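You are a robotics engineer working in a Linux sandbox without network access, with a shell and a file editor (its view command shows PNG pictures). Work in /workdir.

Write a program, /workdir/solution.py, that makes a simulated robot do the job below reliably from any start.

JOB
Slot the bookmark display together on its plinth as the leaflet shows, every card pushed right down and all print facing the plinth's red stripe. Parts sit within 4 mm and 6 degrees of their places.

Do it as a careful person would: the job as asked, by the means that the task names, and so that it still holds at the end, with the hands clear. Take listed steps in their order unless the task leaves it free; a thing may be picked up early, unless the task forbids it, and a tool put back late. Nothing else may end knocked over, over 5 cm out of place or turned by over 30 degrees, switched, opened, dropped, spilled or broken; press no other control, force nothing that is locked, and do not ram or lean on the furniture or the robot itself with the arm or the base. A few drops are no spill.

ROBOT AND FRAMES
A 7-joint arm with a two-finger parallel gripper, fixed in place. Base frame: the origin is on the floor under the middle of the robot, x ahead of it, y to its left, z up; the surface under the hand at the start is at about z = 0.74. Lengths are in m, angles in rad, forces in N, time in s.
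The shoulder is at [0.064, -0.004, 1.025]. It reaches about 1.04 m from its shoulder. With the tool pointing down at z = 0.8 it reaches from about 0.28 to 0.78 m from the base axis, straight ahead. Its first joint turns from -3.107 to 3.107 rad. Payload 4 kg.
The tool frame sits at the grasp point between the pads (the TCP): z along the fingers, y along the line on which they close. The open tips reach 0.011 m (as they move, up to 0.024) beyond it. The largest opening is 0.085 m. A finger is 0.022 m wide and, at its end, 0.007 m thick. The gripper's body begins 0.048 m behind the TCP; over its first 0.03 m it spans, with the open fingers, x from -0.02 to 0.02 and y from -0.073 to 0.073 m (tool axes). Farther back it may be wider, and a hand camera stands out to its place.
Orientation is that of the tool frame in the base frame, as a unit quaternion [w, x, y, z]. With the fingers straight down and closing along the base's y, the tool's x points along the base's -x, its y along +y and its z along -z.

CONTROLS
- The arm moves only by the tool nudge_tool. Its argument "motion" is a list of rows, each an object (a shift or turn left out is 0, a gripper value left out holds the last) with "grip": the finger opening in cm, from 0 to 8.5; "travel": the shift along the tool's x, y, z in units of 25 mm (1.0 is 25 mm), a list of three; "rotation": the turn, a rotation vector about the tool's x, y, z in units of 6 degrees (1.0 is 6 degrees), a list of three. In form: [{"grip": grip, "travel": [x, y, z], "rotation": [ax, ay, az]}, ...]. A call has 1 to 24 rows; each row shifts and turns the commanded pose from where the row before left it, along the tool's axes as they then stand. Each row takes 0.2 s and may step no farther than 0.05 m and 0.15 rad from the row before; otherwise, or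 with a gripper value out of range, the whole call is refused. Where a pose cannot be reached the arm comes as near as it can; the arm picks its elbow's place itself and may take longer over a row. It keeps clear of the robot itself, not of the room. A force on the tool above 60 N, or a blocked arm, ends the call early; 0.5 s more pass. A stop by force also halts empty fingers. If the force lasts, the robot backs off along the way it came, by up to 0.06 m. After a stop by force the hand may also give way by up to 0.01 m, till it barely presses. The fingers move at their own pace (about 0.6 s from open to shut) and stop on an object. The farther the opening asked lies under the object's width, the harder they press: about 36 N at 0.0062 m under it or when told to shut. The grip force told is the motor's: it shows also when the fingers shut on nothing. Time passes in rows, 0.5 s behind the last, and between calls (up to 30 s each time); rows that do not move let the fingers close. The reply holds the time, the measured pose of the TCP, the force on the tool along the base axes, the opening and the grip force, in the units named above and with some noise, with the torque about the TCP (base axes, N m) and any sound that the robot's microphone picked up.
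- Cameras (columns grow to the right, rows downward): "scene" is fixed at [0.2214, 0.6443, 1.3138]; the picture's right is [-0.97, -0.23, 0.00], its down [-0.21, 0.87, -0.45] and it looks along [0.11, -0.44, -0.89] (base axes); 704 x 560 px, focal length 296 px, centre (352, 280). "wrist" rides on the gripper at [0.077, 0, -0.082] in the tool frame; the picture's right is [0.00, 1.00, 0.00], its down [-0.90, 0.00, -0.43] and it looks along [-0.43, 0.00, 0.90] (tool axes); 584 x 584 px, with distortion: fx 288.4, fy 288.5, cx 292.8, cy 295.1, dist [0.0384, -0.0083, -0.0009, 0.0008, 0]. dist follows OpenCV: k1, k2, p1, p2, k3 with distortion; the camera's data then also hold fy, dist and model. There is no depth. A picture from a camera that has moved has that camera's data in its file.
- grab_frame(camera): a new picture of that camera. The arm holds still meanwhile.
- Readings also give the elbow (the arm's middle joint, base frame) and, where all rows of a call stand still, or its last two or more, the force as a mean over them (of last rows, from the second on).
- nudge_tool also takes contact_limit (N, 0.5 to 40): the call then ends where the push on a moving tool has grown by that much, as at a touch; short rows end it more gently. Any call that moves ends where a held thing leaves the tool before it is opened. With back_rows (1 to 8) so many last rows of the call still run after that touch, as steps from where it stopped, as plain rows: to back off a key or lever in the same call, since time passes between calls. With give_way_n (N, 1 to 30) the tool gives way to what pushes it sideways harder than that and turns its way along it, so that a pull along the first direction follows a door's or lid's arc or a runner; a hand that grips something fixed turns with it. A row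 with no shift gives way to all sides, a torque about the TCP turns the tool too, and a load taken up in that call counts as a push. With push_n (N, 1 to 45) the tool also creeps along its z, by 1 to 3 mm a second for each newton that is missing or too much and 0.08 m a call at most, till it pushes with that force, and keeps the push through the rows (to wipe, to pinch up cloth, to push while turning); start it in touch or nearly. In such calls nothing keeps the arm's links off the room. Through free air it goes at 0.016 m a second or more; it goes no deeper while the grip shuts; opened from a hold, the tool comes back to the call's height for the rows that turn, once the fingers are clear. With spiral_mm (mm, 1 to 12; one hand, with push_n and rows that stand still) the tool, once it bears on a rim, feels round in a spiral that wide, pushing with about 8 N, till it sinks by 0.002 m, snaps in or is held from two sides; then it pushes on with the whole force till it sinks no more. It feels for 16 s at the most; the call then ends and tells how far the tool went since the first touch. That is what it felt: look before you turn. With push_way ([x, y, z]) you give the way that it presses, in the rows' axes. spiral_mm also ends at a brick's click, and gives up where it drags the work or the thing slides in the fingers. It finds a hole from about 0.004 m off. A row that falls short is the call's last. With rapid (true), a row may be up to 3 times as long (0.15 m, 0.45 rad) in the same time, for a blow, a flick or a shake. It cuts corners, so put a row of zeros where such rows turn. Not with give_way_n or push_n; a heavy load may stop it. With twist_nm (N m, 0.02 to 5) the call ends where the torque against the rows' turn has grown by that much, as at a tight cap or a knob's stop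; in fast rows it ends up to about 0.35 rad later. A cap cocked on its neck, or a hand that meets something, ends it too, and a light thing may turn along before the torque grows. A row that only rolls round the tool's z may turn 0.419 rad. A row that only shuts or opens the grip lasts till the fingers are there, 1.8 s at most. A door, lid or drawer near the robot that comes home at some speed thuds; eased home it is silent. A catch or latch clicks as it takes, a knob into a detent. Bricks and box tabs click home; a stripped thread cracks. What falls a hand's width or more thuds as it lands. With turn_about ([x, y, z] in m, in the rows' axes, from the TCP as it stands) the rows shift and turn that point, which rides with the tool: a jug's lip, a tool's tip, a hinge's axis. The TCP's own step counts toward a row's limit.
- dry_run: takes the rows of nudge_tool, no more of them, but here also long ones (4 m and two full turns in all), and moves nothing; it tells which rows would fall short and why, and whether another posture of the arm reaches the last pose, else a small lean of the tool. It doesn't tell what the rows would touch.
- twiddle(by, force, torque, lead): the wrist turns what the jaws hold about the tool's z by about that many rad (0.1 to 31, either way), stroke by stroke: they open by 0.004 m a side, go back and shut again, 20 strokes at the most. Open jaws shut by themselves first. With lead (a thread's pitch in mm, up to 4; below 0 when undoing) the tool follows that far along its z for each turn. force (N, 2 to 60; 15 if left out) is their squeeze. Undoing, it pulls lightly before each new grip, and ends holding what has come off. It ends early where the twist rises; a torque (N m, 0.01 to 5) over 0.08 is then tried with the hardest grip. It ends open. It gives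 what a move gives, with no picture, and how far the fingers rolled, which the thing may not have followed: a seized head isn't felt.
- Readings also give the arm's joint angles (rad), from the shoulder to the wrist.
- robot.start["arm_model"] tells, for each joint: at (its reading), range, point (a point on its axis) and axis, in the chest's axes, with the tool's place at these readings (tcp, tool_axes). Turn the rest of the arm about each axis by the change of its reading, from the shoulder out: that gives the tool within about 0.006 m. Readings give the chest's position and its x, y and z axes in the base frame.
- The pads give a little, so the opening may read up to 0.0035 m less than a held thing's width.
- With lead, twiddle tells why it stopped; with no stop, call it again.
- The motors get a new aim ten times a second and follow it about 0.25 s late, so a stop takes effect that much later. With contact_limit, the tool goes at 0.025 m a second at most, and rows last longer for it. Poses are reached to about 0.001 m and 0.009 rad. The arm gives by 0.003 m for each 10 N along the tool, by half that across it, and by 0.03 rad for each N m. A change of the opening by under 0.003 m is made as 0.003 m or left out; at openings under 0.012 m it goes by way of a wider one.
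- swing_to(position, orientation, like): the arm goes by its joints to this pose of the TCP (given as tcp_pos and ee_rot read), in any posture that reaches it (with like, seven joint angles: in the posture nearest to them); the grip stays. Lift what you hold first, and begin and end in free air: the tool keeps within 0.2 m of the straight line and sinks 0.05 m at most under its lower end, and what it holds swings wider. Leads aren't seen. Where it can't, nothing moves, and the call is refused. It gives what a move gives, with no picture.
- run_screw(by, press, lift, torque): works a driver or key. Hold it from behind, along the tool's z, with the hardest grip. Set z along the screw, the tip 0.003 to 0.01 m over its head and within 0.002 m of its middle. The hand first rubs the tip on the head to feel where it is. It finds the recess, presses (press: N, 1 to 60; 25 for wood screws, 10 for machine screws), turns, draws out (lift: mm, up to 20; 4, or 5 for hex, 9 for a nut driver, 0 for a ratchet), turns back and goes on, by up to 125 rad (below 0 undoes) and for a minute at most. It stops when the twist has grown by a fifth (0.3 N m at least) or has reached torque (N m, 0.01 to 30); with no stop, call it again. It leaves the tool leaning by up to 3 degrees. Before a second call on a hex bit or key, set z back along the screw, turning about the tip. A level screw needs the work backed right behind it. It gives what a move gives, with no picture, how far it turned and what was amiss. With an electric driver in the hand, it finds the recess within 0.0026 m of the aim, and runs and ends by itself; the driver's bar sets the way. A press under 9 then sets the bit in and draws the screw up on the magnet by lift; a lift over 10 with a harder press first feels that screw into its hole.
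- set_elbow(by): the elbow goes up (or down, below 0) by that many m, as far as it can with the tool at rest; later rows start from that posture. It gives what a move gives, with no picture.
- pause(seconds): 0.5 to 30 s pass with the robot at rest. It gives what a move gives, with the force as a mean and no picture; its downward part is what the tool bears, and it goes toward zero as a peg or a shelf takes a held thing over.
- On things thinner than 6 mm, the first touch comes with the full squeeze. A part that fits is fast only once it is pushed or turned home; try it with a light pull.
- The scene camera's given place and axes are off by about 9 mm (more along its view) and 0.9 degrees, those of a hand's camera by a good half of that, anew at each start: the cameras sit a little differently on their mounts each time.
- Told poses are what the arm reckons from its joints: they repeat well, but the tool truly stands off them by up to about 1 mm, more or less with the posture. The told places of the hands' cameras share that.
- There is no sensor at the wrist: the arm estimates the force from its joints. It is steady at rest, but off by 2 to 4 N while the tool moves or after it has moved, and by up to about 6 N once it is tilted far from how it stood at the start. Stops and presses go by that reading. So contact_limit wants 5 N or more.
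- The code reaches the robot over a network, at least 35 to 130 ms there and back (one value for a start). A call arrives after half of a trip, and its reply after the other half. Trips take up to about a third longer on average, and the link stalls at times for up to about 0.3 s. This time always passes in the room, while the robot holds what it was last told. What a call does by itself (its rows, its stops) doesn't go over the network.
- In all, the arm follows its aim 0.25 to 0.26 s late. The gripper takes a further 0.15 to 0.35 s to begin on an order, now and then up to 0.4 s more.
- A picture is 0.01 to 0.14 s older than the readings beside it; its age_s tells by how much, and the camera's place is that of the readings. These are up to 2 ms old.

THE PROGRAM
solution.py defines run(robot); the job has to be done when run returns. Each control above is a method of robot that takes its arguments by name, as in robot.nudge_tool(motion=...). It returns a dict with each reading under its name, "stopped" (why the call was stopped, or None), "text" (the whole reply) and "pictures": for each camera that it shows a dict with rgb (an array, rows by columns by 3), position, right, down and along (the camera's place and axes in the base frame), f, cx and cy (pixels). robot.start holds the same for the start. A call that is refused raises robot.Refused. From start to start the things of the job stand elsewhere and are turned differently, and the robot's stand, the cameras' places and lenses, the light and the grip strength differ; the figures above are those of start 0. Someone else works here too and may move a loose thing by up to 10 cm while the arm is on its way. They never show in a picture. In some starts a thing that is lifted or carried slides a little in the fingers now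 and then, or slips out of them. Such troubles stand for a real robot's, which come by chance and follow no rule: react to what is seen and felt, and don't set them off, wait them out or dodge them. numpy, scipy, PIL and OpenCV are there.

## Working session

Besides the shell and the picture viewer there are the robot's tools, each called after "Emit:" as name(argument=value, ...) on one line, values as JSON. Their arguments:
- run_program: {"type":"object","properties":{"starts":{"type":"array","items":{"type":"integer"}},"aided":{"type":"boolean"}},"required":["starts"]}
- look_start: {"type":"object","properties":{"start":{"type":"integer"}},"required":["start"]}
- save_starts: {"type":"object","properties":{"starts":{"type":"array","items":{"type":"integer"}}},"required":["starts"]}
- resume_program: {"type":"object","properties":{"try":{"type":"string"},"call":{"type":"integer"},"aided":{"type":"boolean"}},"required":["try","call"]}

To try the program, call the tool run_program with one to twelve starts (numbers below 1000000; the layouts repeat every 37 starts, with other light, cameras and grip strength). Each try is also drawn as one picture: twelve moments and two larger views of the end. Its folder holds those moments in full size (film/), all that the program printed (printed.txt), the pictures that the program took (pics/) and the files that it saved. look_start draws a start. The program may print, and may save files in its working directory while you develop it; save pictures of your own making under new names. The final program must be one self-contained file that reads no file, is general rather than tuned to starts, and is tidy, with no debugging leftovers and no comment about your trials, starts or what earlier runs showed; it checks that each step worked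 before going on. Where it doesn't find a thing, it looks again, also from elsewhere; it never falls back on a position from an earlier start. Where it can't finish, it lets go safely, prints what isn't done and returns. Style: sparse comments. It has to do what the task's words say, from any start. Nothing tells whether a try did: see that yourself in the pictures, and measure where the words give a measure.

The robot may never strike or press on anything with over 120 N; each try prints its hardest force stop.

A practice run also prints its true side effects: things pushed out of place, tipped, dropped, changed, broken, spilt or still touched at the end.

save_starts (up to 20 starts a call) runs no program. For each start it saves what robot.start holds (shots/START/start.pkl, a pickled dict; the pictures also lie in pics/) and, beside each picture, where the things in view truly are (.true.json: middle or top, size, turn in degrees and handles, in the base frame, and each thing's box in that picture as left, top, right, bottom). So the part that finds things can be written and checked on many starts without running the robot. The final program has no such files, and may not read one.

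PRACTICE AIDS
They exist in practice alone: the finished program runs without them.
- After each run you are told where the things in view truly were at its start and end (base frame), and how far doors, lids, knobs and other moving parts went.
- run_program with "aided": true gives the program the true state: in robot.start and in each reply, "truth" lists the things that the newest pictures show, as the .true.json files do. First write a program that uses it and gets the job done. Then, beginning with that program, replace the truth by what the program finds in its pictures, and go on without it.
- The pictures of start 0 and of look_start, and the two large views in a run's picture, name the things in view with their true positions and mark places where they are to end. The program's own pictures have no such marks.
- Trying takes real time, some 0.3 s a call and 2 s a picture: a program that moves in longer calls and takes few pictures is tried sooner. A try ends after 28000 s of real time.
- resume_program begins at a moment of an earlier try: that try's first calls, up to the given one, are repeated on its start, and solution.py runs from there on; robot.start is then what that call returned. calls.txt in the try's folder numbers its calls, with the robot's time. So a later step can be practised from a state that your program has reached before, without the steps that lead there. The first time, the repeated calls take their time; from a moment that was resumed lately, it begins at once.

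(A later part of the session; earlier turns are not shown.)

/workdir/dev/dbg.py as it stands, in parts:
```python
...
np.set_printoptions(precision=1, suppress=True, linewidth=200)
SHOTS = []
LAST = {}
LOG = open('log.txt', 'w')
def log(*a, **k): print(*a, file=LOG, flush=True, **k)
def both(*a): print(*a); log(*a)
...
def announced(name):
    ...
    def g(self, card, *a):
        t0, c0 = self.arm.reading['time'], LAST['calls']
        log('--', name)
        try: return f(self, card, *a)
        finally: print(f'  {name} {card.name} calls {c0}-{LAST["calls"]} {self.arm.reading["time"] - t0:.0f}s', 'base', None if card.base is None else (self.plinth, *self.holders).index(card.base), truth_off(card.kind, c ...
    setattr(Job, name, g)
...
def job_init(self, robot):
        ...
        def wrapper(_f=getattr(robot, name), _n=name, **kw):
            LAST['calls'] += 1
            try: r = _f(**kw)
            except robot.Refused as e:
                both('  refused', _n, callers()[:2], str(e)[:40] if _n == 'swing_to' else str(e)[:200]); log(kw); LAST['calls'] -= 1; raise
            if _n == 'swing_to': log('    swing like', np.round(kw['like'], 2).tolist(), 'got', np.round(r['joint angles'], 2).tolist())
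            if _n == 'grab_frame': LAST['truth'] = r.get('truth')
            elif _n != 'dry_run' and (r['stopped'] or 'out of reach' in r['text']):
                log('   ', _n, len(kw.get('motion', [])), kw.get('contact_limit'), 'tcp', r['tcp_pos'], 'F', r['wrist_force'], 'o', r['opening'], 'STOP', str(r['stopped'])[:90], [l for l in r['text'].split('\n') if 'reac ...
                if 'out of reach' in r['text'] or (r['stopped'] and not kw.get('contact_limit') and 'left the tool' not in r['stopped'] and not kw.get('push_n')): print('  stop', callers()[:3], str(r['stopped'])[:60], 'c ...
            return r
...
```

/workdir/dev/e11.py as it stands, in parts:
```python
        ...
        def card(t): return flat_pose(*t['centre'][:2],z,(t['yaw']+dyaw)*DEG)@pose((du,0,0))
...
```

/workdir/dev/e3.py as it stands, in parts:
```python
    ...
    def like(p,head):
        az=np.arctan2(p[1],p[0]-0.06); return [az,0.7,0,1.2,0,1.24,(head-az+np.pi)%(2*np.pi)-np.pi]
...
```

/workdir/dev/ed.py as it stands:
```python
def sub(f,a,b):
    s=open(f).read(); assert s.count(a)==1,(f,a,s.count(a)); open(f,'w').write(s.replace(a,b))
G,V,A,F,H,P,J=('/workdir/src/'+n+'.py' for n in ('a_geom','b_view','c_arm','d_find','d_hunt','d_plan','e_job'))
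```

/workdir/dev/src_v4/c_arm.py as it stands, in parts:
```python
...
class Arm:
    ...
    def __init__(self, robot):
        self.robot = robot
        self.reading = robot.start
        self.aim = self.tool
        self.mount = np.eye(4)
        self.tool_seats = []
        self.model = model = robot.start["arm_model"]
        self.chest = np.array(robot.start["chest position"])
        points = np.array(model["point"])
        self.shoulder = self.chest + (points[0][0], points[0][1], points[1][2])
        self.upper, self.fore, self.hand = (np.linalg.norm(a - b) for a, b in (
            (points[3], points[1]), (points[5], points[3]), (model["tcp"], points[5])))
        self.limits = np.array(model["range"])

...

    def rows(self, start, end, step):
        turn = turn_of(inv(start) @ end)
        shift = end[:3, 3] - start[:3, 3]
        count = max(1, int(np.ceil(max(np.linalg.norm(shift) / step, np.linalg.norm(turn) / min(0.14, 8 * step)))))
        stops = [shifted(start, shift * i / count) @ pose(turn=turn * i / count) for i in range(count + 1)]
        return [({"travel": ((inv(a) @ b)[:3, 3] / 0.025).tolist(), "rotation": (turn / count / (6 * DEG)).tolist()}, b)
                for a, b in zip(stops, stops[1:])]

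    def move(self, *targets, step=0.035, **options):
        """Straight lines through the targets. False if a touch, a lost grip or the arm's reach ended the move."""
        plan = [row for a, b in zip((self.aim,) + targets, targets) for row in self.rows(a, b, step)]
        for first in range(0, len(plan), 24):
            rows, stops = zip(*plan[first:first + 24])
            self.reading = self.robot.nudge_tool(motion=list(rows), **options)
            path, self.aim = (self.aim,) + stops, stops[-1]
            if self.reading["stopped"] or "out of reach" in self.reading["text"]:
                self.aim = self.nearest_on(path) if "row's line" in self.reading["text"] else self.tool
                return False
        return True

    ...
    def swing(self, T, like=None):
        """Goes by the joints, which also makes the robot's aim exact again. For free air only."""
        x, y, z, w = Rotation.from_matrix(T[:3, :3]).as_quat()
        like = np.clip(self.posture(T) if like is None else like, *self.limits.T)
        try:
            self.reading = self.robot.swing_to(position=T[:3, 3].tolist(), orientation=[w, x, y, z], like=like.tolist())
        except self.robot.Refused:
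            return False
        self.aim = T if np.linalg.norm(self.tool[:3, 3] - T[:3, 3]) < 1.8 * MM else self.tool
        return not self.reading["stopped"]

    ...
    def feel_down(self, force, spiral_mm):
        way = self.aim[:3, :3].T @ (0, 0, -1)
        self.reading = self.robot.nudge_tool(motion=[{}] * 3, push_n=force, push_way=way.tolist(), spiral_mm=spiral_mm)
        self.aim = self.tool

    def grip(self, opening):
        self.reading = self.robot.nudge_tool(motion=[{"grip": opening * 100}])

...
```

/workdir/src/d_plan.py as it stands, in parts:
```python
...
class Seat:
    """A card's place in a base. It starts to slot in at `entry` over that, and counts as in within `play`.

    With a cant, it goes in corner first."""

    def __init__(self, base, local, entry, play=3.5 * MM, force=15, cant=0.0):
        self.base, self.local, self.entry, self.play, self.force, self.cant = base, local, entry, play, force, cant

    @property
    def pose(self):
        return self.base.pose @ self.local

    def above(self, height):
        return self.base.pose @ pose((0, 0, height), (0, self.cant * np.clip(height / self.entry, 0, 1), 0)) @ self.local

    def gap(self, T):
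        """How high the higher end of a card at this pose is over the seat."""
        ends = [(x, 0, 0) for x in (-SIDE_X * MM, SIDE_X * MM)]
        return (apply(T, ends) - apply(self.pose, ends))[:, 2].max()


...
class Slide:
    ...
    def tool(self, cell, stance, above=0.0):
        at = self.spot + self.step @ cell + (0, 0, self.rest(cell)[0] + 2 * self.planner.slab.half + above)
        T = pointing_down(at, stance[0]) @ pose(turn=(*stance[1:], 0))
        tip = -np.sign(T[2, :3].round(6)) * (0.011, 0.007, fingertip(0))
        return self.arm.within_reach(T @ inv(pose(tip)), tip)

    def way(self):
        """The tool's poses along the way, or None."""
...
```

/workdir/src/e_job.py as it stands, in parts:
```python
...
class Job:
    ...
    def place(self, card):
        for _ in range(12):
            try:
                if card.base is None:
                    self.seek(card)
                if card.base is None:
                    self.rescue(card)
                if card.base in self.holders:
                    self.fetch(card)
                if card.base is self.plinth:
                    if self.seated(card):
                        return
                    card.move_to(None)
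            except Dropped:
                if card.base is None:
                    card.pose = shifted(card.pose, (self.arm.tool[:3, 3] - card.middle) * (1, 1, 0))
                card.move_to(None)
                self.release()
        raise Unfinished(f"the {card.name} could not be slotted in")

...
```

Emit:
run_program(starts=[54,55,56,57,58,59,60,61,62,63,64,65])

```text
start 54: the program ran to its end; ended at 382 s after 193 calls; force stops 0; side effects: none; picture: runs/075_start54/film.png
truly, at the start (base frame, m): display plinth middle [0.429, 0.392, 0.746], turned -137.0 degrees; yellow tier card middle [0.514, 0.226, 0.781], turned -56.0 degrees; orange tier card middle [0.554, 0.253, 0.793], turned -56.0 degrees; red tier card middle [0.594, 0.279, 0.804], turned -56.0 degrees; header card middle [0.633, 0.306, 0.818], turned -56.0 degrees; side card middle [0.299, 0.549, 0.809], turned -39.0 degrees; side card middle [0.213, 0.618, 0.809], turned -39.0 degrees; divider card middle [0.249, 0.576, 0.813], turned -39.0 degrees; grooved card holder middle [0.256, 0.584, 0.753], turned 51.0 degrees; bookmark display leaflet middle [0.587, 0.603, 0.873], turned -53.0 degrees
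truly, at the end (base frame, m): display plinth middle [0.429, 0.392, 0.746], turned -137.0 degrees; yellow tier card middle [0.395, 0.427, 0.787], turned -137.0 degrees; orange tier card middle [0.422, 0.399, 0.799], turned -137.0 degrees; red tier card middle [0.448, 0.371, 0.81], turned -137.0 degrees; header card middle [0.462, 0.357, 0.88], turned -136.0 degrees; side card middle [0.383, 0.35, 0.804], turned -137.0 degrees; side card middle [0.474, 0.435, 0.804], turned -137.0 degrees; divider card middle [0.421, 0.399, 0.819], turned -136.0 degrees; bookmark display leaflet middle [0.587, 0.603, 0.873], turned -53.0 degrees; grooved card holder middle [0.256, 0.583, 0.753], turned 51.0 degrees; grooved card holder middle [0.573, 0.266, 0.753], turned -56.0 degrees
t 381.4 calls 193

start 55: the program ran to its end; ended at 399 s after 209 calls; force stops 0; side effects: none; picture: runs/075_start55/film.png
truly, at the start (base frame, m): display plinth middle [0.344, 0.482, 0.746], turned -143.0 degrees; yellow tier card middle [0.406, 0.283, 0.781], turned -43.0 degrees; orange tier card middle [0.439, 0.319, 0.793], turned -43.0 degrees; red tier card middle [0.471, 0.354, 0.804], turned -43.0 degrees; header card middle [0.504, 0.389, 0.818], turned -43.0 degrees; side card middle [0.241, 0.609, 0.809], turned -67.0 degrees; side card middle [0.198, 0.71, 0.809], turned -67.0 degrees; divider card middle [0.21, 0.656, 0.813], turned -67.0 degrees; grooved card holder middle [0.219, 0.66, 0.753], turned 23.0 degrees
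truly, at the end (base frame, m): display plinth middle [0.344, 0.483, 0.746], turned -143.0 degrees; yellow tier card middle [0.315, 0.522, 0.787], turned -143.0 degrees; orange tier card middle [0.338, 0.49, 0.799], turned -143.0 degrees; red tier card middle [0.361, 0.46, 0.81], turned -143.0 degrees; header card middle [0.373, 0.444, 0.88], turned -143.0 degrees; side card middle [0.294, 0.446, 0.804], turned -143.0 degrees; side card middle [0.393, 0.52, 0.804], turned -143.0 degrees; divider card middle [0.338, 0.491, 0.819], turned -143.0 degrees; grooved card holder middle [0.22, 0.659, 0.753], turned 23.0 degrees; grooved card holder middle [0.455, 0.336, 0.753], turned -44.0 degrees; bookmark display leaflet middle [0.579, 0.672, 0.873], turned -29.0 degrees
  no lift divider call 160
t 399.2 calls 209

start 56: the program ran to its end; ended at 1202 s after 501 calls; force stops 0; side effects: none; picture: runs/075_start56/film.png
truly, at the start (base frame, m): display plinth middle [0.293, 0.464, 0.746], turned -131.0 degrees; yellow tier card middle [0.469, 0.339, 0.781], turned -35.0 degrees; orange tier card middle [0.497, 0.378, 0.793], turned -35.0 degrees; red tier card middle [0.524, 0.418, 0.804], turned -35.0 degrees; header card middle [0.551, 0.457, 0.818], turned -35.0 degrees; side card middle [0.273, 0.655, 0.809], turned -51.0 degrees; side card middle [0.204, 0.741, 0.809], turned -51.0 degrees; divider card middle [0.23, 0.692, 0.813], turned -51.0 degrees; grooved card holder middle [0.51, 0.398, 0.753], turned -35.0 degrees
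truly, at the end (base frame, m): display plinth middle [0.283, 0.454, 0.746], turned -131.0 degrees; yellow tier card middle [0.247, 0.485, 0.787], turned -131.0 degrees; orange tier card middle [0.276, 0.46, 0.799], turned -131.0 degrees; red tier card middle [0.304, 0.434, 0.81], turned -131.0 degrees; header card middle [0.32, 0.421, 0.88], turned -131.0 degrees; side card middle [0.242, 0.407, 0.804], turned -131.0 degrees; side card middle [0.324, 0.501, 0.804], turned -131.0 degrees; divider card middle [0.275, 0.46, 0.819], turned -131.0 degrees; grooved card holder middle [0.236, 0.701, 0.753], turned 40.0 degrees; grooved card holder middle [0.514, 0.406, 0.753], turned -36.0 degrees; bookmark display leaflet middle [0.486, 0.793, 0.873], turned -33.0 degrees
DROP side card 1 ['watch', 'sight', 'insert'] t 103.7 [0.2626, 0.4178, 0.8948] call 37
  seek side card 1 calls 39-54 39s base None 
  plan cost 0.3 open 0.013 pitch 0 at [58.8  0.  56.6] 197s
DROP side card 1 ['watch', 'sight', 'insert'] t 200.2 [0.2547, 0.6417, 0.9065] call 68
  stand side card 1 calls 64-68 9s base None 
  rescue side card 1 calls 54-68 56s base None 
  seek side card 1 calls 70-91 78s base None 
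  plan none 2s
  slide side card 1 calls 91-101 41s base None 
  rescue side card 1 calls 91-101 41s base None 
  refused swing_to ['look_round', 'seek'] it found no way there; nothing moved
  refused swing_to ['look_round', 'seek'] it found no way there; nothing moved
  seek side card 1 calls 101-120 44s base None 
  plan cost 8.4 open 0.014 pitch 33 at [ 76.5 -11.2  78. ] 3s
  refused swing_to ['stand', 'rescue'] it found no way there; nothing moved
  stand side card 1 calls 130-163 39s base None 
  rescue side card 1 calls 120-163 100s base None 
  stop ['look_round', 'seek', 'place'] None call 164
  seek side card 1 calls 163-184 82s base None 
  plan cost 0.0 open 0.013 pitch 0 at [58.6  0.  38. ] 10s
  stand side card 1 calls 194-214 27s base None 
  rescue side card 1 calls 184-214 79s base None 
  stop ['look_round', 'seek', 'place'] None call 215
  seek side card 1 calls 214-235 73s base None 
  plan cost 0.9 open 0.013 pitch 0 at [15.3  0.  85. ] 4s
  no tap side card 1 call 279
  stand side card 1 calls 245-293 66s base 1 
  rescue side card 1 calls 235-293 118s base 1 
  no lift side card 2 call 333
  feel side card 2
  no lift orange tier call 399
t 1202.3 calls 498

start 57: the program ran to its end; ended at 343 s after 191 calls; force stops 0; side effects: none; picture: runs/075_start57/film.png
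truly, at the start (base frame, m): display plinth middle [0.298, 0.393, 0.746], turned -43.0 degrees; yellow tier card middle [0.463, 0.213, 0.781], turned -52.0 degrees; orange tier card middle [0.501, 0.242, 0.793], turned -52.0 degrees; red tier card middle [0.539, 0.272, 0.804], turned -52.0 degrees; header card middle [0.577, 0.301, 0.818], turned -52.0 degrees; side card middle [0.164, 0.443, 0.809], turned -45.0 degrees; side card middle [0.086, 0.521, 0.809], turned -45.0 degrees; divider card middle [0.118, 0.475, 0.813], turned -45.0 degrees; grooved card holder middle [0.125, 0.482, 0.753], turned 45.0 degrees; grooved card holder middle [0.52, 0.257, 0.753], turned -52.0 degrees; bookmark display leaflet middle [0.496, 0.662, 0.873], turned -56.0 degrees
truly, at the end (base frame, m): display plinth middle [0.297, 0.393, 0.746], turned -43.0 degrees; yellow tier card middle [0.265, 0.358, 0.787], turned -43.0 degrees; orange tier card middle [0.291, 0.386, 0.799], turned -43.0 degrees; red tier card middle [0.318, 0.414, 0.81], turned -43.0 degrees; header card middle [0.331, 0.429, 0.88], turned -43.0 degrees; side card middle [0.343, 0.351, 0.804], turned -43.0 degrees; side card middle [0.253, 0.436, 0.804], turned -43.0 degrees; divider card middle [0.29, 0.386, 0.819], turned -43.0 degrees; grooved card holder middle [0.125, 0.481, 0.753], turned 45.0 degrees; grooved card holder middle [0.52, 0.257, 0.753], turned -53.0 degrees; bookmark display leaflet middle [0.496, 0.662, 0.873], turned -56.0 degrees
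t 342.8 calls 191

start 58: the program ran to its end; ended at 407 s after 198 calls; force stops 0; side effects: none; picture: runs/075_start58/film.png
truly, at the start (base frame, m): display plinth middle [0.46, 0.324, 0.746], turned 74.0 degrees; yellow tier card middle [0.493, 0.083, 0.781], turned -72.0 degrees; orange tier card middle [0.538, 0.098, 0.793], turned -72.0 degrees; red tier card middle [0.584, 0.113, 0.804], turned -72.0 degrees; header card middle [0.629, 0.129, 0.818], turned -72.0 degrees; side card middle [0.289, 0.407, 0.809], turned -50.0 degrees; side card middle [0.218, 0.491, 0.809], turned -50.0 degrees; divider card middle [0.246, 0.442, 0.813], turned -50.0 degrees; grooved card holder middle [0.253, 0.449, 0.753], turned 40.0 degrees; bookmark display leaflet middle [0.655, 0.476, 0.873], turned -49.0 degrees
truly, at the end (base frame, m): display plinth middle [0.462, 0.324, 0.746], turned 74.0 degrees; yellow tier card middle [0.508, 0.311, 0.787], turned 74.0 degrees; orange tier card middle [0.47, 0.321, 0.799], turned 74.0 degrees; red tier card middle [0.434, 0.332, 0.81], turned 74.0 degrees; header card middle [0.415, 0.338, 0.88], turned 74.0 degrees; side card middle [0.479, 0.384, 0.804], turned 74.0 degrees; side card middle [0.445, 0.265, 0.804], turned 74.0 degrees; divider card middle [0.471, 0.322, 0.819], turned 74.0 degrees; bookmark display leaflet middle [0.655, 0.476, 0.873], turned -49.0 degrees; grooved card holder middle [0.562, 0.106, 0.753], turned -71.0 degrees; grooved card holder middle [0.253, 0.449, 0.753], turned 40.0 degrees
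t 406.9 calls 198

start 59: the program ran to its end; ended at 429 s after 208 calls; force stops 0; side effects: none; picture: runs/075_start59/film.png
truly, at the start (base frame, m): display plinth middle [0.385, 0.293, 0.746], turned -49.0 degrees; yellow tier card middle [0.545, 0.126, 0.781], turned -51.0 degrees; orange tier card middle [0.582, 0.156, 0.793], turned -51.0 degrees; red tier card middle [0.619, 0.187, 0.804], turned -51.0 degrees; header card middle [0.656, 0.217, 0.818], turned -51.0 degrees; side card middle [0.232, 0.381, 0.809], turned -31.0 degrees; side card middle [0.139, 0.438, 0.809], turned -31.0 degrees; divider card middle [0.18, 0.401, 0.813], turned -31.0 degrees; grooved card holder middle [0.185, 0.409, 0.753], turned 59.0 degrees
truly, at the end (base frame, m): display plinth middle [0.384, 0.295, 0.746], turned -48.0 degrees; yellow tier card middle [0.348, 0.262, 0.787], turned -48.0 degrees; orange tier card middle [0.377, 0.288, 0.799], turned -48.0 degrees; red tier card middle [0.405, 0.314, 0.81], turned -48.0 degrees; header card middle [0.42, 0.327, 0.88], turned -48.0 degrees; side card middle [0.425, 0.248, 0.804], turned -48.0 degrees; side card middle [0.342, 0.341, 0.804], turned -48.0 degrees; divider card middle [0.376, 0.287, 0.819], turned -48.0 degrees; grooved card holder middle [0.6, 0.171, 0.753], turned -50.0 degrees; grooved card holder middle [0.186, 0.409, 0.753], turned 59.0 degrees; bookmark display leaflet middle [0.621, 0.509, 0.873], turned -57.0 degrees
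  feel side card 2
  no lift divider call 160
t 428.7 calls 208

start 60: the program ran to its end; ended at 346 s after 192 calls; force stops 0; side effects: none; picture: runs/075_start60/film.png
truly, at the start (base frame, m): display plinth middle [0.39, 0.496, 0.746], turned -43.0 degrees; yellow tier card middle [0.449, 0.224, 0.781], turned -67.0 degrees; orange tier card middle [0.493, 0.243, 0.793], turned -67.0 degrees; red tier card middle [0.538, 0.262, 0.804], turned -67.0 degrees; header card middle [0.582, 0.281, 0.818], turned -67.0 degrees; side card middle [0.268, 0.558, 0.809], turned -43.0 degrees; side card middle [0.188, 0.633, 0.809], turned -43.0 degrees; divider card middle [0.221, 0.588, 0.813], turned -43.0 degrees; grooved card holder middle [0.516, 0.252, 0.753], turned -67.0 degrees
truly, at the end (base frame, m): display plinth middle [0.389, 0.496, 0.746], turned -43.0 degrees; yellow tier card middle [0.357, 0.462, 0.787], turned -43.0 degrees; orange tier card middle [0.383, 0.49, 0.799], turned -43.0 degrees; red tier card middle [0.409, 0.518, 0.81], turned -43.0 degrees; header card middle [0.423, 0.533, 0.88], turned -43.0 degrees; side card middle [0.434, 0.454, 0.804], turned -43.0 degrees; side card middle [0.344, 0.539, 0.804], turned -43.0 degrees; divider card middle [0.383, 0.49, 0.819], turned -43.0 degrees; bookmark display leaflet middle [0.496, 0.661, 0.873], turned -44.0 degrees; grooved card holder middle [0.228, 0.596, 0.753], turned 46.0 degrees; grooved card holder middle [0.515, 0.252, 0.753], turned -67.0 degrees
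t 345.6 calls 192

start 61: the program ran to its end; ended at 368 s after 193 calls; force stops 0; side effects: none; picture: runs/075_start61/film.png
truly, at the start (base frame, m): display plinth middle [0.389, 0.327, 0.746], turned -144.0 degrees; yellow tier card middle [0.481, 0.12, 0.781], turned -72.0 degrees; orange tier card middle [0.527, 0.135, 0.793], turned -72.0 degrees; red tier card middle [0.572, 0.15, 0.804], turned -72.0 degrees; header card middle [0.618, 0.164, 0.818], turned -72.0 degrees; side card middle [0.26, 0.382, 0.809], turned -44.0 degrees; side card middle [0.181, 0.459, 0.809], turned -44.0 degrees; divider card middle [0.213, 0.413, 0.813], turned -44.0 degrees; grooved card holder middle [0.549, 0.142, 0.753], turned -72.0 degrees; bookmark display leaflet middle [0.628, 0.518, 0.873], turned -58.0 degrees
truly, at the end (base frame, m): display plinth middle [0.388, 0.327, 0.746], turned -145.0 degrees; yellow tier card middle [0.36, 0.367, 0.787], turned -144.0 degrees; orange tier card middle [0.383, 0.335, 0.799], turned -145.0 degrees; red tier card middle [0.405, 0.304, 0.81], turned -145.0 degrees; header card middle [0.417, 0.288, 0.88], turned -145.0 degrees; side card middle [0.338, 0.292, 0.804], turned -145.0 degrees; side card middle [0.439, 0.364, 0.804], turned -145.0 degrees; divider card middle [0.382, 0.337, 0.819], turned -144.0 degrees; grooved card holder middle [0.221, 0.42, 0.753], turned 46.0 degrees; bookmark display leaflet middle [0.628, 0.518, 0.873], turned -58.0 degrees; grooved card holder middle [0.55, 0.142, 0.753], turned -72.0 degrees
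t 368.1 calls 193

start 62: the program ran to its end; ended at 368 s after 191 calls; force stops 0; side effects: none; picture: runs/075_start62/film.png
truly, at the start (base frame, m): display plinth middle [0.447, 0.286, 0.746], turned 34.0 degrees; yellow tier card middle [0.519, 0.115, 0.781], turned -75.0 degrees; orange tier card middle [0.566, 0.127, 0.793], turned -75.0 degrees; red tier card middle [0.612, 0.139, 0.804], turned -75.0 degrees; header card middle [0.659, 0.152, 0.818], turned -75.0 degrees; side card middle [0.337, 0.5, 0.809], turned -15.0 degrees; side card middle [0.231, 0.529, 0.809], turned -15.0 degrees; divider card middle [0.281, 0.505, 0.813], turned -15.0 degrees; grooved card holder middle [0.284, 0.515, 0.753], turned 75.0 degrees; bookmark display leaflet middle [0.516, 0.589, 0.873], turned -43.0 degrees
truly, at the end (base frame, m): display plinth middle [0.448, 0.286, 0.746], turned 34.0 degrees; yellow tier card middle [0.476, 0.246, 0.787], turned 34.0 degrees; orange tier card middle [0.454, 0.278, 0.799], turned 34.0 degrees; red tier card middle [0.432, 0.309, 0.81], turned 34.0 degrees; header card middle [0.422, 0.326, 0.88], turned 34.0 degrees; side card middle [0.5, 0.32, 0.804], turned 34.0 degrees; side card middle [0.397, 0.251, 0.804], turned 34.0 degrees; divider card middle [0.455, 0.277, 0.819], turned 34.0 degrees; grooved card holder middle [0.59, 0.134, 0.753], turned -76.0 degrees; bookmark display leaflet middle [0.516, 0.589, 0.873], turned -43.0 degrees; grooved card holder middle [0.285, 0.514, 0.753], turned 75.0 degrees
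t 368.0 calls 191

start 63: the program ran to its end; ended at 330 s after 192 calls; force stops 0; side effects: none; picture: runs/075_start63/film.png
truly, at the start (base frame, m): display plinth middle [0.414, 0.369, 0.746], turned -41.0 degrees; yellow tier card middle [0.587, 0.187, 0.781], turned -41.0 degrees; orange tier card middle [0.618, 0.223, 0.793], turned -41.0 degrees; red tier card middle [0.65, 0.26, 0.804], turned -41.0 degrees; header card middle [0.681, 0.296, 0.818], turned -41.0 degrees; side card middle [0.351, 0.559, 0.809], turned -43.0 degrees; side card middle [0.271, 0.635, 0.809], turned -43.0 degrees; divider card middle [0.304, 0.59, 0.813], turned -43.0 degrees; grooved card holder middle [0.634, 0.241, 0.753], turned -41.0 degrees; bookmark display leaflet middle [0.594, 0.613, 0.873], turned -45.0 degrees; grooved card holder middle [0.311, 0.597, 0.753], turned 47.0 degrees
truly, at the end (base frame, m): display plinth middle [0.413, 0.369, 0.746], turned -41.0 degrees; yellow tier card middle [0.383, 0.334, 0.787], turned -41.0 degrees; orange tier card middle [0.408, 0.363, 0.799], turned -41.0 degrees; red tier card middle [0.433, 0.392, 0.81], turned -41.0 degrees; header card middle [0.446, 0.407, 0.88], turned -41.0 degrees; side card middle [0.461, 0.329, 0.804], turned -41.0 degrees; side card middle [0.367, 0.41, 0.804], turned -41.0 degrees; divider card middle [0.408, 0.362, 0.819], turned -41.0 degrees; grooved card holder middle [0.311, 0.597, 0.753], turned 47.0 degrees; bookmark display leaflet middle [0.594, 0.613, 0.873], turned -45.0 degrees; grooved card holder middle [0.634, 0.241, 0.753], turned -41.0 degrees
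t 329.9 calls 192

start 64: the program ran to its end; ended at 350 s after 192 calls; force stops 0; side effects: none; picture: runs/075_start64/film.png
truly, at the start (base frame, m): display plinth middle [0.488, 0.399, 0.746], turned -34.0 degrees; yellow tier card middle [0.597, 0.24, 0.781], turned -61.0 degrees; orange tier card middle [0.639, 0.264, 0.793], turned -61.0 degrees; red tier card middle [0.681, 0.287, 0.804], turned -61.0 degrees; header card middle [0.723, 0.31, 0.818], turned -61.0 degrees; side card middle [0.333, 0.564, 0.809], turned -18.0 degrees; side card middle [0.228, 0.597, 0.809], turned -18.0 degrees; divider card middle [0.277, 0.571, 0.813], turned -18.0 degrees; grooved card holder middle [0.66, 0.275, 0.753], turned -61.0 degrees
truly, at the end (base frame, m): display plinth middle [0.488, 0.4, 0.746], turned -34.0 degrees; yellow tier card middle [0.462, 0.36, 0.787], turned -34.0 degrees; orange tier card middle [0.484, 0.393, 0.799], turned -34.0 degrees; red tier card middle [0.505, 0.425, 0.81], turned -34.0 degrees; header card middle [0.516, 0.441, 0.88], turned -34.0 degrees; side card middle [0.54, 0.365, 0.804], turned -34.0 degrees; side card middle [0.437, 0.434, 0.804], turned -34.0 degrees; divider card middle [0.483, 0.392, 0.819], turned -33.0 degrees; grooved card holder middle [0.667, 0.279, 0.753], turned -60.0 degrees; grooved card holder middle [0.282, 0.579, 0.753], turned 73.0 degrees; bookmark display leaflet middle [0.698, 0.61, 0.873], turned -51.0 degrees
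t 350.2 calls 192

start 65: the program ran to its end; ended at 352 s after 191 calls; force stops 0; side effects: none; picture: runs/075_start65/film.png
truly, at the start (base frame, m): display plinth middle [0.332, 0.386, 0.746], turned -33.0 degrees; yellow tier card middle [0.454, 0.165, 0.781], turned -53.0 degrees; orange tier card middle [0.492, 0.195, 0.793], turned -53.0 degrees; red tier card middle [0.531, 0.224, 0.804], turned -53.0 degrees; header card middle [0.569, 0.253, 0.818], turned -53.0 degrees; side card middle [0.242, 0.555, 0.809], turned -52.0 degrees; side card middle [0.175, 0.642, 0.809], turned -52.0 degrees; divider card middle [0.2, 0.592, 0.813], turned -52.0 degrees; grooved card holder middle [0.512, 0.209, 0.753], turned -53.0 degrees
truly, at the end (base frame, m): display plinth middle [0.332, 0.385, 0.746], turned -32.0 degrees; yellow tier card middle [0.306, 0.343, 0.787], turned -32.0 degrees; orange tier card middle [0.327, 0.376, 0.799], turned -32.0 degrees; red tier card middle [0.347, 0.409, 0.81], turned -32.0 degrees; header card middle [0.358, 0.425, 0.88], turned -32.0 degrees; side card middle [0.384, 0.351, 0.804], turned -32.0 degrees; side card middle [0.279, 0.417, 0.804], turned -32.0 degrees; divider card middle [0.327, 0.376, 0.819], turned -32.0 degrees; grooved card holder middle [0.209, 0.597, 0.753], turned 38.0 degrees; grooved card holder middle [0.51, 0.208, 0.753], turned -52.0 degrees
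t 352.3 calls 191
```

```bash
cd /workdir; grep -v "swing like\|^{'pos\|fit groove\|fit leaflet\|fit plinth\|overview\|crossview\|look_round" runs/075_start56/log.txt | cut -c1-190 | sed -n 1,175p | sed 's/STOP stopped in row/row/; s/: the force on the tool.*//' | awk '!/fit side/ || ($4+0>0.6)'
```

```text
[0] scene t=1.4 call=2
[2] survey t=18.5 call=7
[3] survey t=26.4 call=11
[4] survey t=34.2 call=15
    cal [-2.9  1.4  1.7 -0.4  0.1  0. ] 0.11 
    cal [-2.9  1.4  1.7 -0.4  0.1  0. ] 0.11 
  take_stock -> None
===== side card 1
[9] close_look<locate<fetch t=83.6 call=27
    fit side 1 0.91 375 [-1.2 -1.8 -0.6  0.1 -0.  -0. ] 
  locate -> True
[10] grab<fetch<place t=86.3 call=29
    fit side 1 0.84 215 [ 0.4 -0.6 -0.2  0.   0.   0. ] 
[11] grab<fetch<place t=90.8 call=32
  grab -> ok
[12] watch<lift<fetch t=92.2 call=34
    hold 1.00  [ 0.  -0.1 -0.  -0. ] 
  lift -> True
[13] watch<sight<carry t=97.7 call=36
    hold 0.97  [ 1.3 -0.2 -1.   0.5] 
  sight -> True
  carry -> True
    nudge_tool 5 12 tcp [0.2626, 0.4178, 0.8948] F [-0.1, 0.9, -0.9] o 0.0 row 4: the held thing left the tool; the commanded pose is now the measured one 
  still_held DROPPED
DROP side card 1 ['watch', 'sight', 'insert'] t 103.7 [0.2626, 0.4178, 0.8948] call 37
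  sight DROPPED
  insert DROPPED
  fetch DROPPED
-- seek
  take_stock -> None
    fit side 1 0.72 2413 [ 0.5 -0.2  0.2  1.3 -0.4  0.2] 
-- rescue
  plan cost 0.3 open 0.013 pitch 0 at [58.8  0.  56.6] 197s
[21] rescue<place t=179.2 call=58
    fit side 1 1.00 113 [-0.1  0.4  0.4  0.1 -0.2 -0.4] 
-- stand
    nudge_tool 5 None tcp [0.3015, 0.3862, 1.0804] F [2.3, 0.0, 0.8] o 0.0 row 5: the held thing left the tool; the commanded pose is now the measured one 
  still_held DROPPED
DROP side card 1 ['watch', 'sight', 'insert'] t 200.2 [0.2547, 0.6417, 0.9065] call 68
  sight DROPPED
  insert DROPPED
-- seek
  take_stock -> None
    fit side 1 0.81 1556 [-0.1 -0.3  0.3 -2.9 -0.4 -0.3] 
    fit side 1 0.80 1618 [ 0.1  7.1  1.7  3.4 -1.2  6. ] 
    fit side 1 0.81 1634 [ 0.6  2.5  0.5 -5.6 -2.3  5. ] 
    fit side 1 0.73 1795 [-0.8 13.9  1.2 11.7 -0.2  6.6] 
    fit side 1 0.83 2104 [-0.7  0.8 -0.2 -1.8  0.2 -0.6] 
    fit side 1 0.80 2300 [-0.3 10.3  1.2  6.3 -0.5  7.2] 
    fit side 1 0.77 2440 [-0.7  8.2  0.7 -2.  -1.3  7.3] 
    fit side 1 0.66 2191 [ -1.2   1.2   0.  -10.5   0.    2.2] 
    fit side 1 0.83 2107 [-0.2 -0.2 -0.6 -0.5  0.2  0. ] 
-- rescue
  plan none 2s
-- slide
[32] drag<slide<rescue t=315.8 call=97
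    fit side 1 0.99 176 [ 0.8 -0.5 -0.2  0.4 -0.3  1. ] 
[33] drag<slide<rescue t=318.4 call=99
-- seek
  take_stock -> None
    fit side 1 0.88 2014 [ 0.2  3.8  0.4  2.2 -0.4  2.4] 
    fit side 1 0.85 2131 [-0.5  9.4  1.7  7.8 -0.4  8.2] 
-- rescue
  plan cost 8.4 open 0.014 pitch 33 at [ 76.5 -11.2  78. ] 3s
[41] rescue<place t=411.1 call=124
    fit side 1 0.96 326 [-0.4 -0.9  0.3 -0.1 -0.   0.3] 
-- stand
  refused swing_to ['stand', 'rescue'] it found no way there; nothing moved
[42] watch<sight<insert t=439.9 call=139
  sight -> True
    nudge_tool 10 6 tcp [0.2215, 0.6147, 0.9096] F [1.5, 0.5, 0.2] o 0.0039 row 4
    gap 24.8 F [1.5 0.5 0.2]
    nudge_tool 10 6 tcp [0.2214, 0.6142, 0.91] F [-0.1, 0.1, 2.6] o 0.0039 row 4
    gap 24.1 F [-0.1  0.1  2.6]
    nudge_tool 10 6 tcp [0.2217, 0.6146, 0.9103] F [1.0, 1.5, 1.8] o 0.0039 row 4
    gap 23.1 F [1.  1.5 1.8]
    nudge_tool 10 6 tcp [0.2223, 0.6132, 0.911] F [0.9, -0.3, 2.0] o 0.0039 row 4
    gap 22.3 F [ 0.9 -0.3  2. ]
    nudge_tool 10 6 tcp [0.2207, 0.6149, 0.9113] F [0.3, -0.9, 3.1] o 0.0039 row 4
    gap 22.0 F [ 0.3 -0.9  3.1]
    nudge_tool 10 6 tcp [0.2224, 0.6131, 0.9111] F [1.2, 0.4, 2.0] o 0.0039 row 4
    gap 21.0 F [1.2 0.4 2. ]
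    nudge_tool 10 6 tcp [0.2225, 0.6179, 0.8939] F [0.5, 0.9, 3.3] o 0.0039 row 7
    gap 0.7 F [0.5 0.9 3.3]
  tap -> True
  insert -> True
-- seek
    nudge_tool 3 None tcp [0.2301, 0.6217, 1.0091] F [-1.4, -0.8, -0.3] o 0.0141 STOP None ['joint angles: [1.265, 1.155, -0.049, 0.019, -0.038, 2.065, -0.621]', 'out of reach, approached as
  take_stock -> None
    fit side 1 0.77 1836 [-0.2 -1.1  0.7 -1.3 -0.1  1.7] 
    fit side 1 0.70 1853 [-6.1  1.9  6.9  0.2  4.4 -1.1] 
    fit side 1 0.82 2016 [ 1.3 -0.4 -2.7 -0.8 -1.5 -0.2] 
    fit side 1 0.82 2016 [-3.5 -0.4  5.2 -1.3  3.1  0.1] 
    fit side 1 0.61 2042 [ 0.9  0.8  1.7 -2.8 -4.7  0.8] 
    fit side 1 0.82 2019 [ 0.   0.2  0.1 -0.2  0.2 -0.4] 
-- rescue
  plan cost 0.0 open 0.013 pitch 0 at [58.6  0.  38. ] 10s
[53] rescue<place t=586.8 call=188
    fit side 1 0.96 127 [ 0.  -1.  -0.4 -0.2  0.2  0.2] 
-- stand
[54] watch<sight<insert t=609.9 call=199
  sight -> True
    nudge_tool 11 6 tcp [0.2561, 0.6433, 0.8779] F [1.3, -0.2, 2.8] o 0.0039 row 7
    gap 11.3 F [ 1.3 -0.2  2.8]
    nudge_tool 11 6 tcp [0.2537, 0.6392, 0.8983] F [0.8, 0.2, 0.3] o 0.0039 row 3
    gap 32.6 F [0.8 0.2 0.3]
    nudge_tool 11 6 tcp [0.2535, 0.6405, 0.8981] F [0.7, 0.8, 2.8] o 0.0039 row 3
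    gap 31.9 F [0.7 0.8 2.8]
    nudge_tool 11 6 tcp [0.2573, 0.6416, 0.8776] F [1.8, 1.3, 2.4] o 0.0039 row 7
    gap 9.3 F [1.8 1.3 2.4]
  tap -> True
  insert -> True
-- seek
    nudge_tool 3 None tcp [0.2614, 0.6441, 1.0138] F [0.2, 0.5, 0.0] o 0.0141 STOP None ['joint angles: [1.25, 1.131, -0.178, 0.061, 0.147, 1.939, 2.557]', 'out of reach, approached as far a
  take_stock -> None
    fit side 1 0.71 1729 [ 2.9 -0.7  0.4 -0.5  0.2  0.1] 
    fit side 1 0.71 1730 [ 1.   0.6 -2.5  0.2  0.1  0. ] 
    fit side 1 0.64 1704 [ 1.1 -1.2  0.7 -0.9  0.3 -0.4] 
    fit side 1 0.64 1687 [-0.9  0.3 -3.1 -3.2 -4.7 -0.2] 
    fit side 1 0.72 1752 [ 0.3 -0.1  0.2 -0.1  0.  -0.1] 
-- rescue
  plan cost 0.9 open 0.013 pitch 0 at [15.3  0.  85. ] 4s
[65] rescue<place t=738.5 call=239
    fit side 1 0.71 201 [-0.1 -1.2  0.2 -0.9 -0.2 -0.3] 
-- stand
[66] watch<sight<insert t=770.4 call=250
  sight -> True
    nudge_tool 11 6 tcp [0.2658, 0.6497, 0.8627] F [0.6, -0.1, 1.6] o 0.0039 row 5
    gap 23.4 F [ 0.6 -0.1  1.6]
    nudge_tool 11 6 tcp [0.2651, 0.6505, 0.8631] F [-0.3, 0.5, 1.2] o 0.0039 row 5
    gap 23.3 F [-0.3  0.5  1.2]
    nudge_tool 11 6 tcp [0.2662, 0.649, 0.8626] F [0.7, 1.7, 3.5] o 0.0039 row 5
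    gap 22.9 F [0.7 1.7 3.5]
    nudge_tool 11 6 tcp [0.265, 0.65, 0.8631] F [2.1, 1.6, 3.0] o 0.0039 row 5
    gap 22.9 F [2.1 1.6 3. ]
    nudge_tool 11 6 tcp [0.2669, 0.6481, 0.8633] F [0.7, 0.4, 0.9] o 0.0039 row 5
    gap 22.6 F [0.7 0.4 0.9]
    nudge_tool 11 6 tcp [0.2657, 0.6503, 0.8629] F [2.0, 2.7, 0.4] o 0.0039 row 4
    gap 21.8 F [2.  2.7 0.4]
```

```bash
cd /workdir; python3 - <<'EOF'
exec(open('/workdir/dev/ed.py').read())
sub(A,'''        self.tool_seats = []
''','''        self.tool_seats = []
        self.emptied_at = None
''')
sub(A,'''    def rows(self, start, end, step):''','''    def note(self, reading):
        """Keeps a reply, and the place where the fingers last came to shut on nothing."""
        if reading["opening"] < 0.002 <= self.reading["opening"]:
            self.emptied_at = reading["tcp_pos"]
        self.reading = reading

    def rows(self, start, end, step):''')
sub(A,'self.reading = self.robot.nudge_tool(motion=list(rows), **options)','self.note(self.robot.nudge_tool(motion=list(rows), **options))')
sub(A,'self.reading = self.robot.swing_to(position=T[:3, 3].tolist(), orientation=[w, x, y, z], like=like.tolist())','self.note(self.robot.swing_to(position=T[:3, 3].tolist(), orientation=[w, x, y, z], like=like.tolist()))')
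sub(A,'self.reading = self.robot.nudge_tool(motion=[{}] * 3, push_n=force, push_way=way.tolist(), spiral_mm=spiral_mm)','self.note(self.robot.nudge_tool(motion=[{}] * 3, push_n=force, push_way=way.tolist(), spiral_mm=spiral_mm))')
sub(A,'self.reading = self.robot.nudge_tool(motion=[{"grip": opening * 100}])','self.note(self.robot.nudge_tool(motion=[{"grip": opening * 100}]))')
sub(J,'(self.arm.tool[:3, 3] - card.middle) * (1, 1, 0)','(self.arm.emptied_at - card.middle) * (1, 1, 0)')
EOF
grep -n "\.force\b" src/*.py; cat dev/inject.py; cat /tmp/s.py
```

```text
src/d_plan.py:13:        self.base, self.local, self.entry, self.play, self.force, self.cant = base, local, entry, play, force, cant
src/e_job.py:321:                arm.move(shifted(line_up, (0, 0, arm.tool[2, 3] + 2 * MM - line_up[2, 3])), contact_limit=seat.force)
src/e_job.py:322:                arm.feel_down(seat.force, 2.5)
src/e_job.py:324:                arm.move(self.over(seat, hold, -0.009, aside), contact_limit=seat.force, step=0.006)
src/e_job.py:336:            arm.move(self.over(seat, hold, -0.02, shift), contact_limit=seat.force, step=0.005)

# practice only: opens the fingers once, at a random point of one carry
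_init0 = Job.__init__
def init_inject(self, robot):
    _init0(self, robot)
    rng = np.random.default_rng(int(np.asarray(robot.start['pictures']['scene']['rgb'], np.int64).sum()) + SALT)
    state = dict(card=self.cards[rng.choice(CHOICE)].name, rows=int(rng.integers(0, 3) if rng.random() < 0.45 else rng.integers(3, 24)))
    nudge = robot.nudge_tool
    def wrapped(**kw):
        names = []
        f = sys._getframe(1)
        while f: names.append(f.f_code.co_name); f = f.f_back
        if state['card'] == LAST.get('card') and state['rows'] is not None and 'travel' in names and 'carry' in names:
            rows = kw['motion']
            if len(rows) < 24: state['rows'] = min(state['rows'], len(rows) - 1)
            if state['rows'] < len(rows):
                i, state['rows'] = state['rows'], None
                i = min(i, 18)
                nudge(motion=rows[:i] + [dict(rows[i], grip=1.2)] + rows[i + 1:i + 4] + [{}] * 2)
                r = dict(nudge(motion=[{'grip': 0}]))
                r['stopped'] = 'the held thing left the tool'
                return r
            state['rows'] -= len(rows)
        return nudge(**kw)
    robot.nudge_tool = wrapped
Job.__init__ = init_inject
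_place = Job.place
def place_once(self, card):
    _place(self, card)
    if 'drop' in LAST: raise Unfinished('(test ends here) recovered')
Job.place = place_once
SALT, CHOICE = 2, [0,1,1,2,3,4,5,6]
```

```bash
cd /workdir; python3 - <<'EOF'
exec(open('/workdir/dev/ed.py').read())
sub(A,'''    @property
    def force(self):
        return np.array(self.reading["wrist_force"])

''','')
sub('/workdir/dev/dbg.py',"SHOTS = []\n","SHOTS = []\nArm.force = property(lambda self: np.array(self.reading['wrist_force']))\n")
s=open('/workdir/dev/dbg.py').read()
s=s.replace("both('  refused'","log('  refused'").replace("finally: print(f'  {name} {card.name} calls","finally: (log if name in ('rescue','seek') else both)(f'  {name} {card.name} calls")
open('/workdir/dev/dbg.py','w').write(s)
EOF
echo "SALT, CHOICE = 5, [0,1,2,3,4,5,6]" > /tmp/s.py; ./mk dev/inject.py /tmp/s.py
```

```text
(no output)
```

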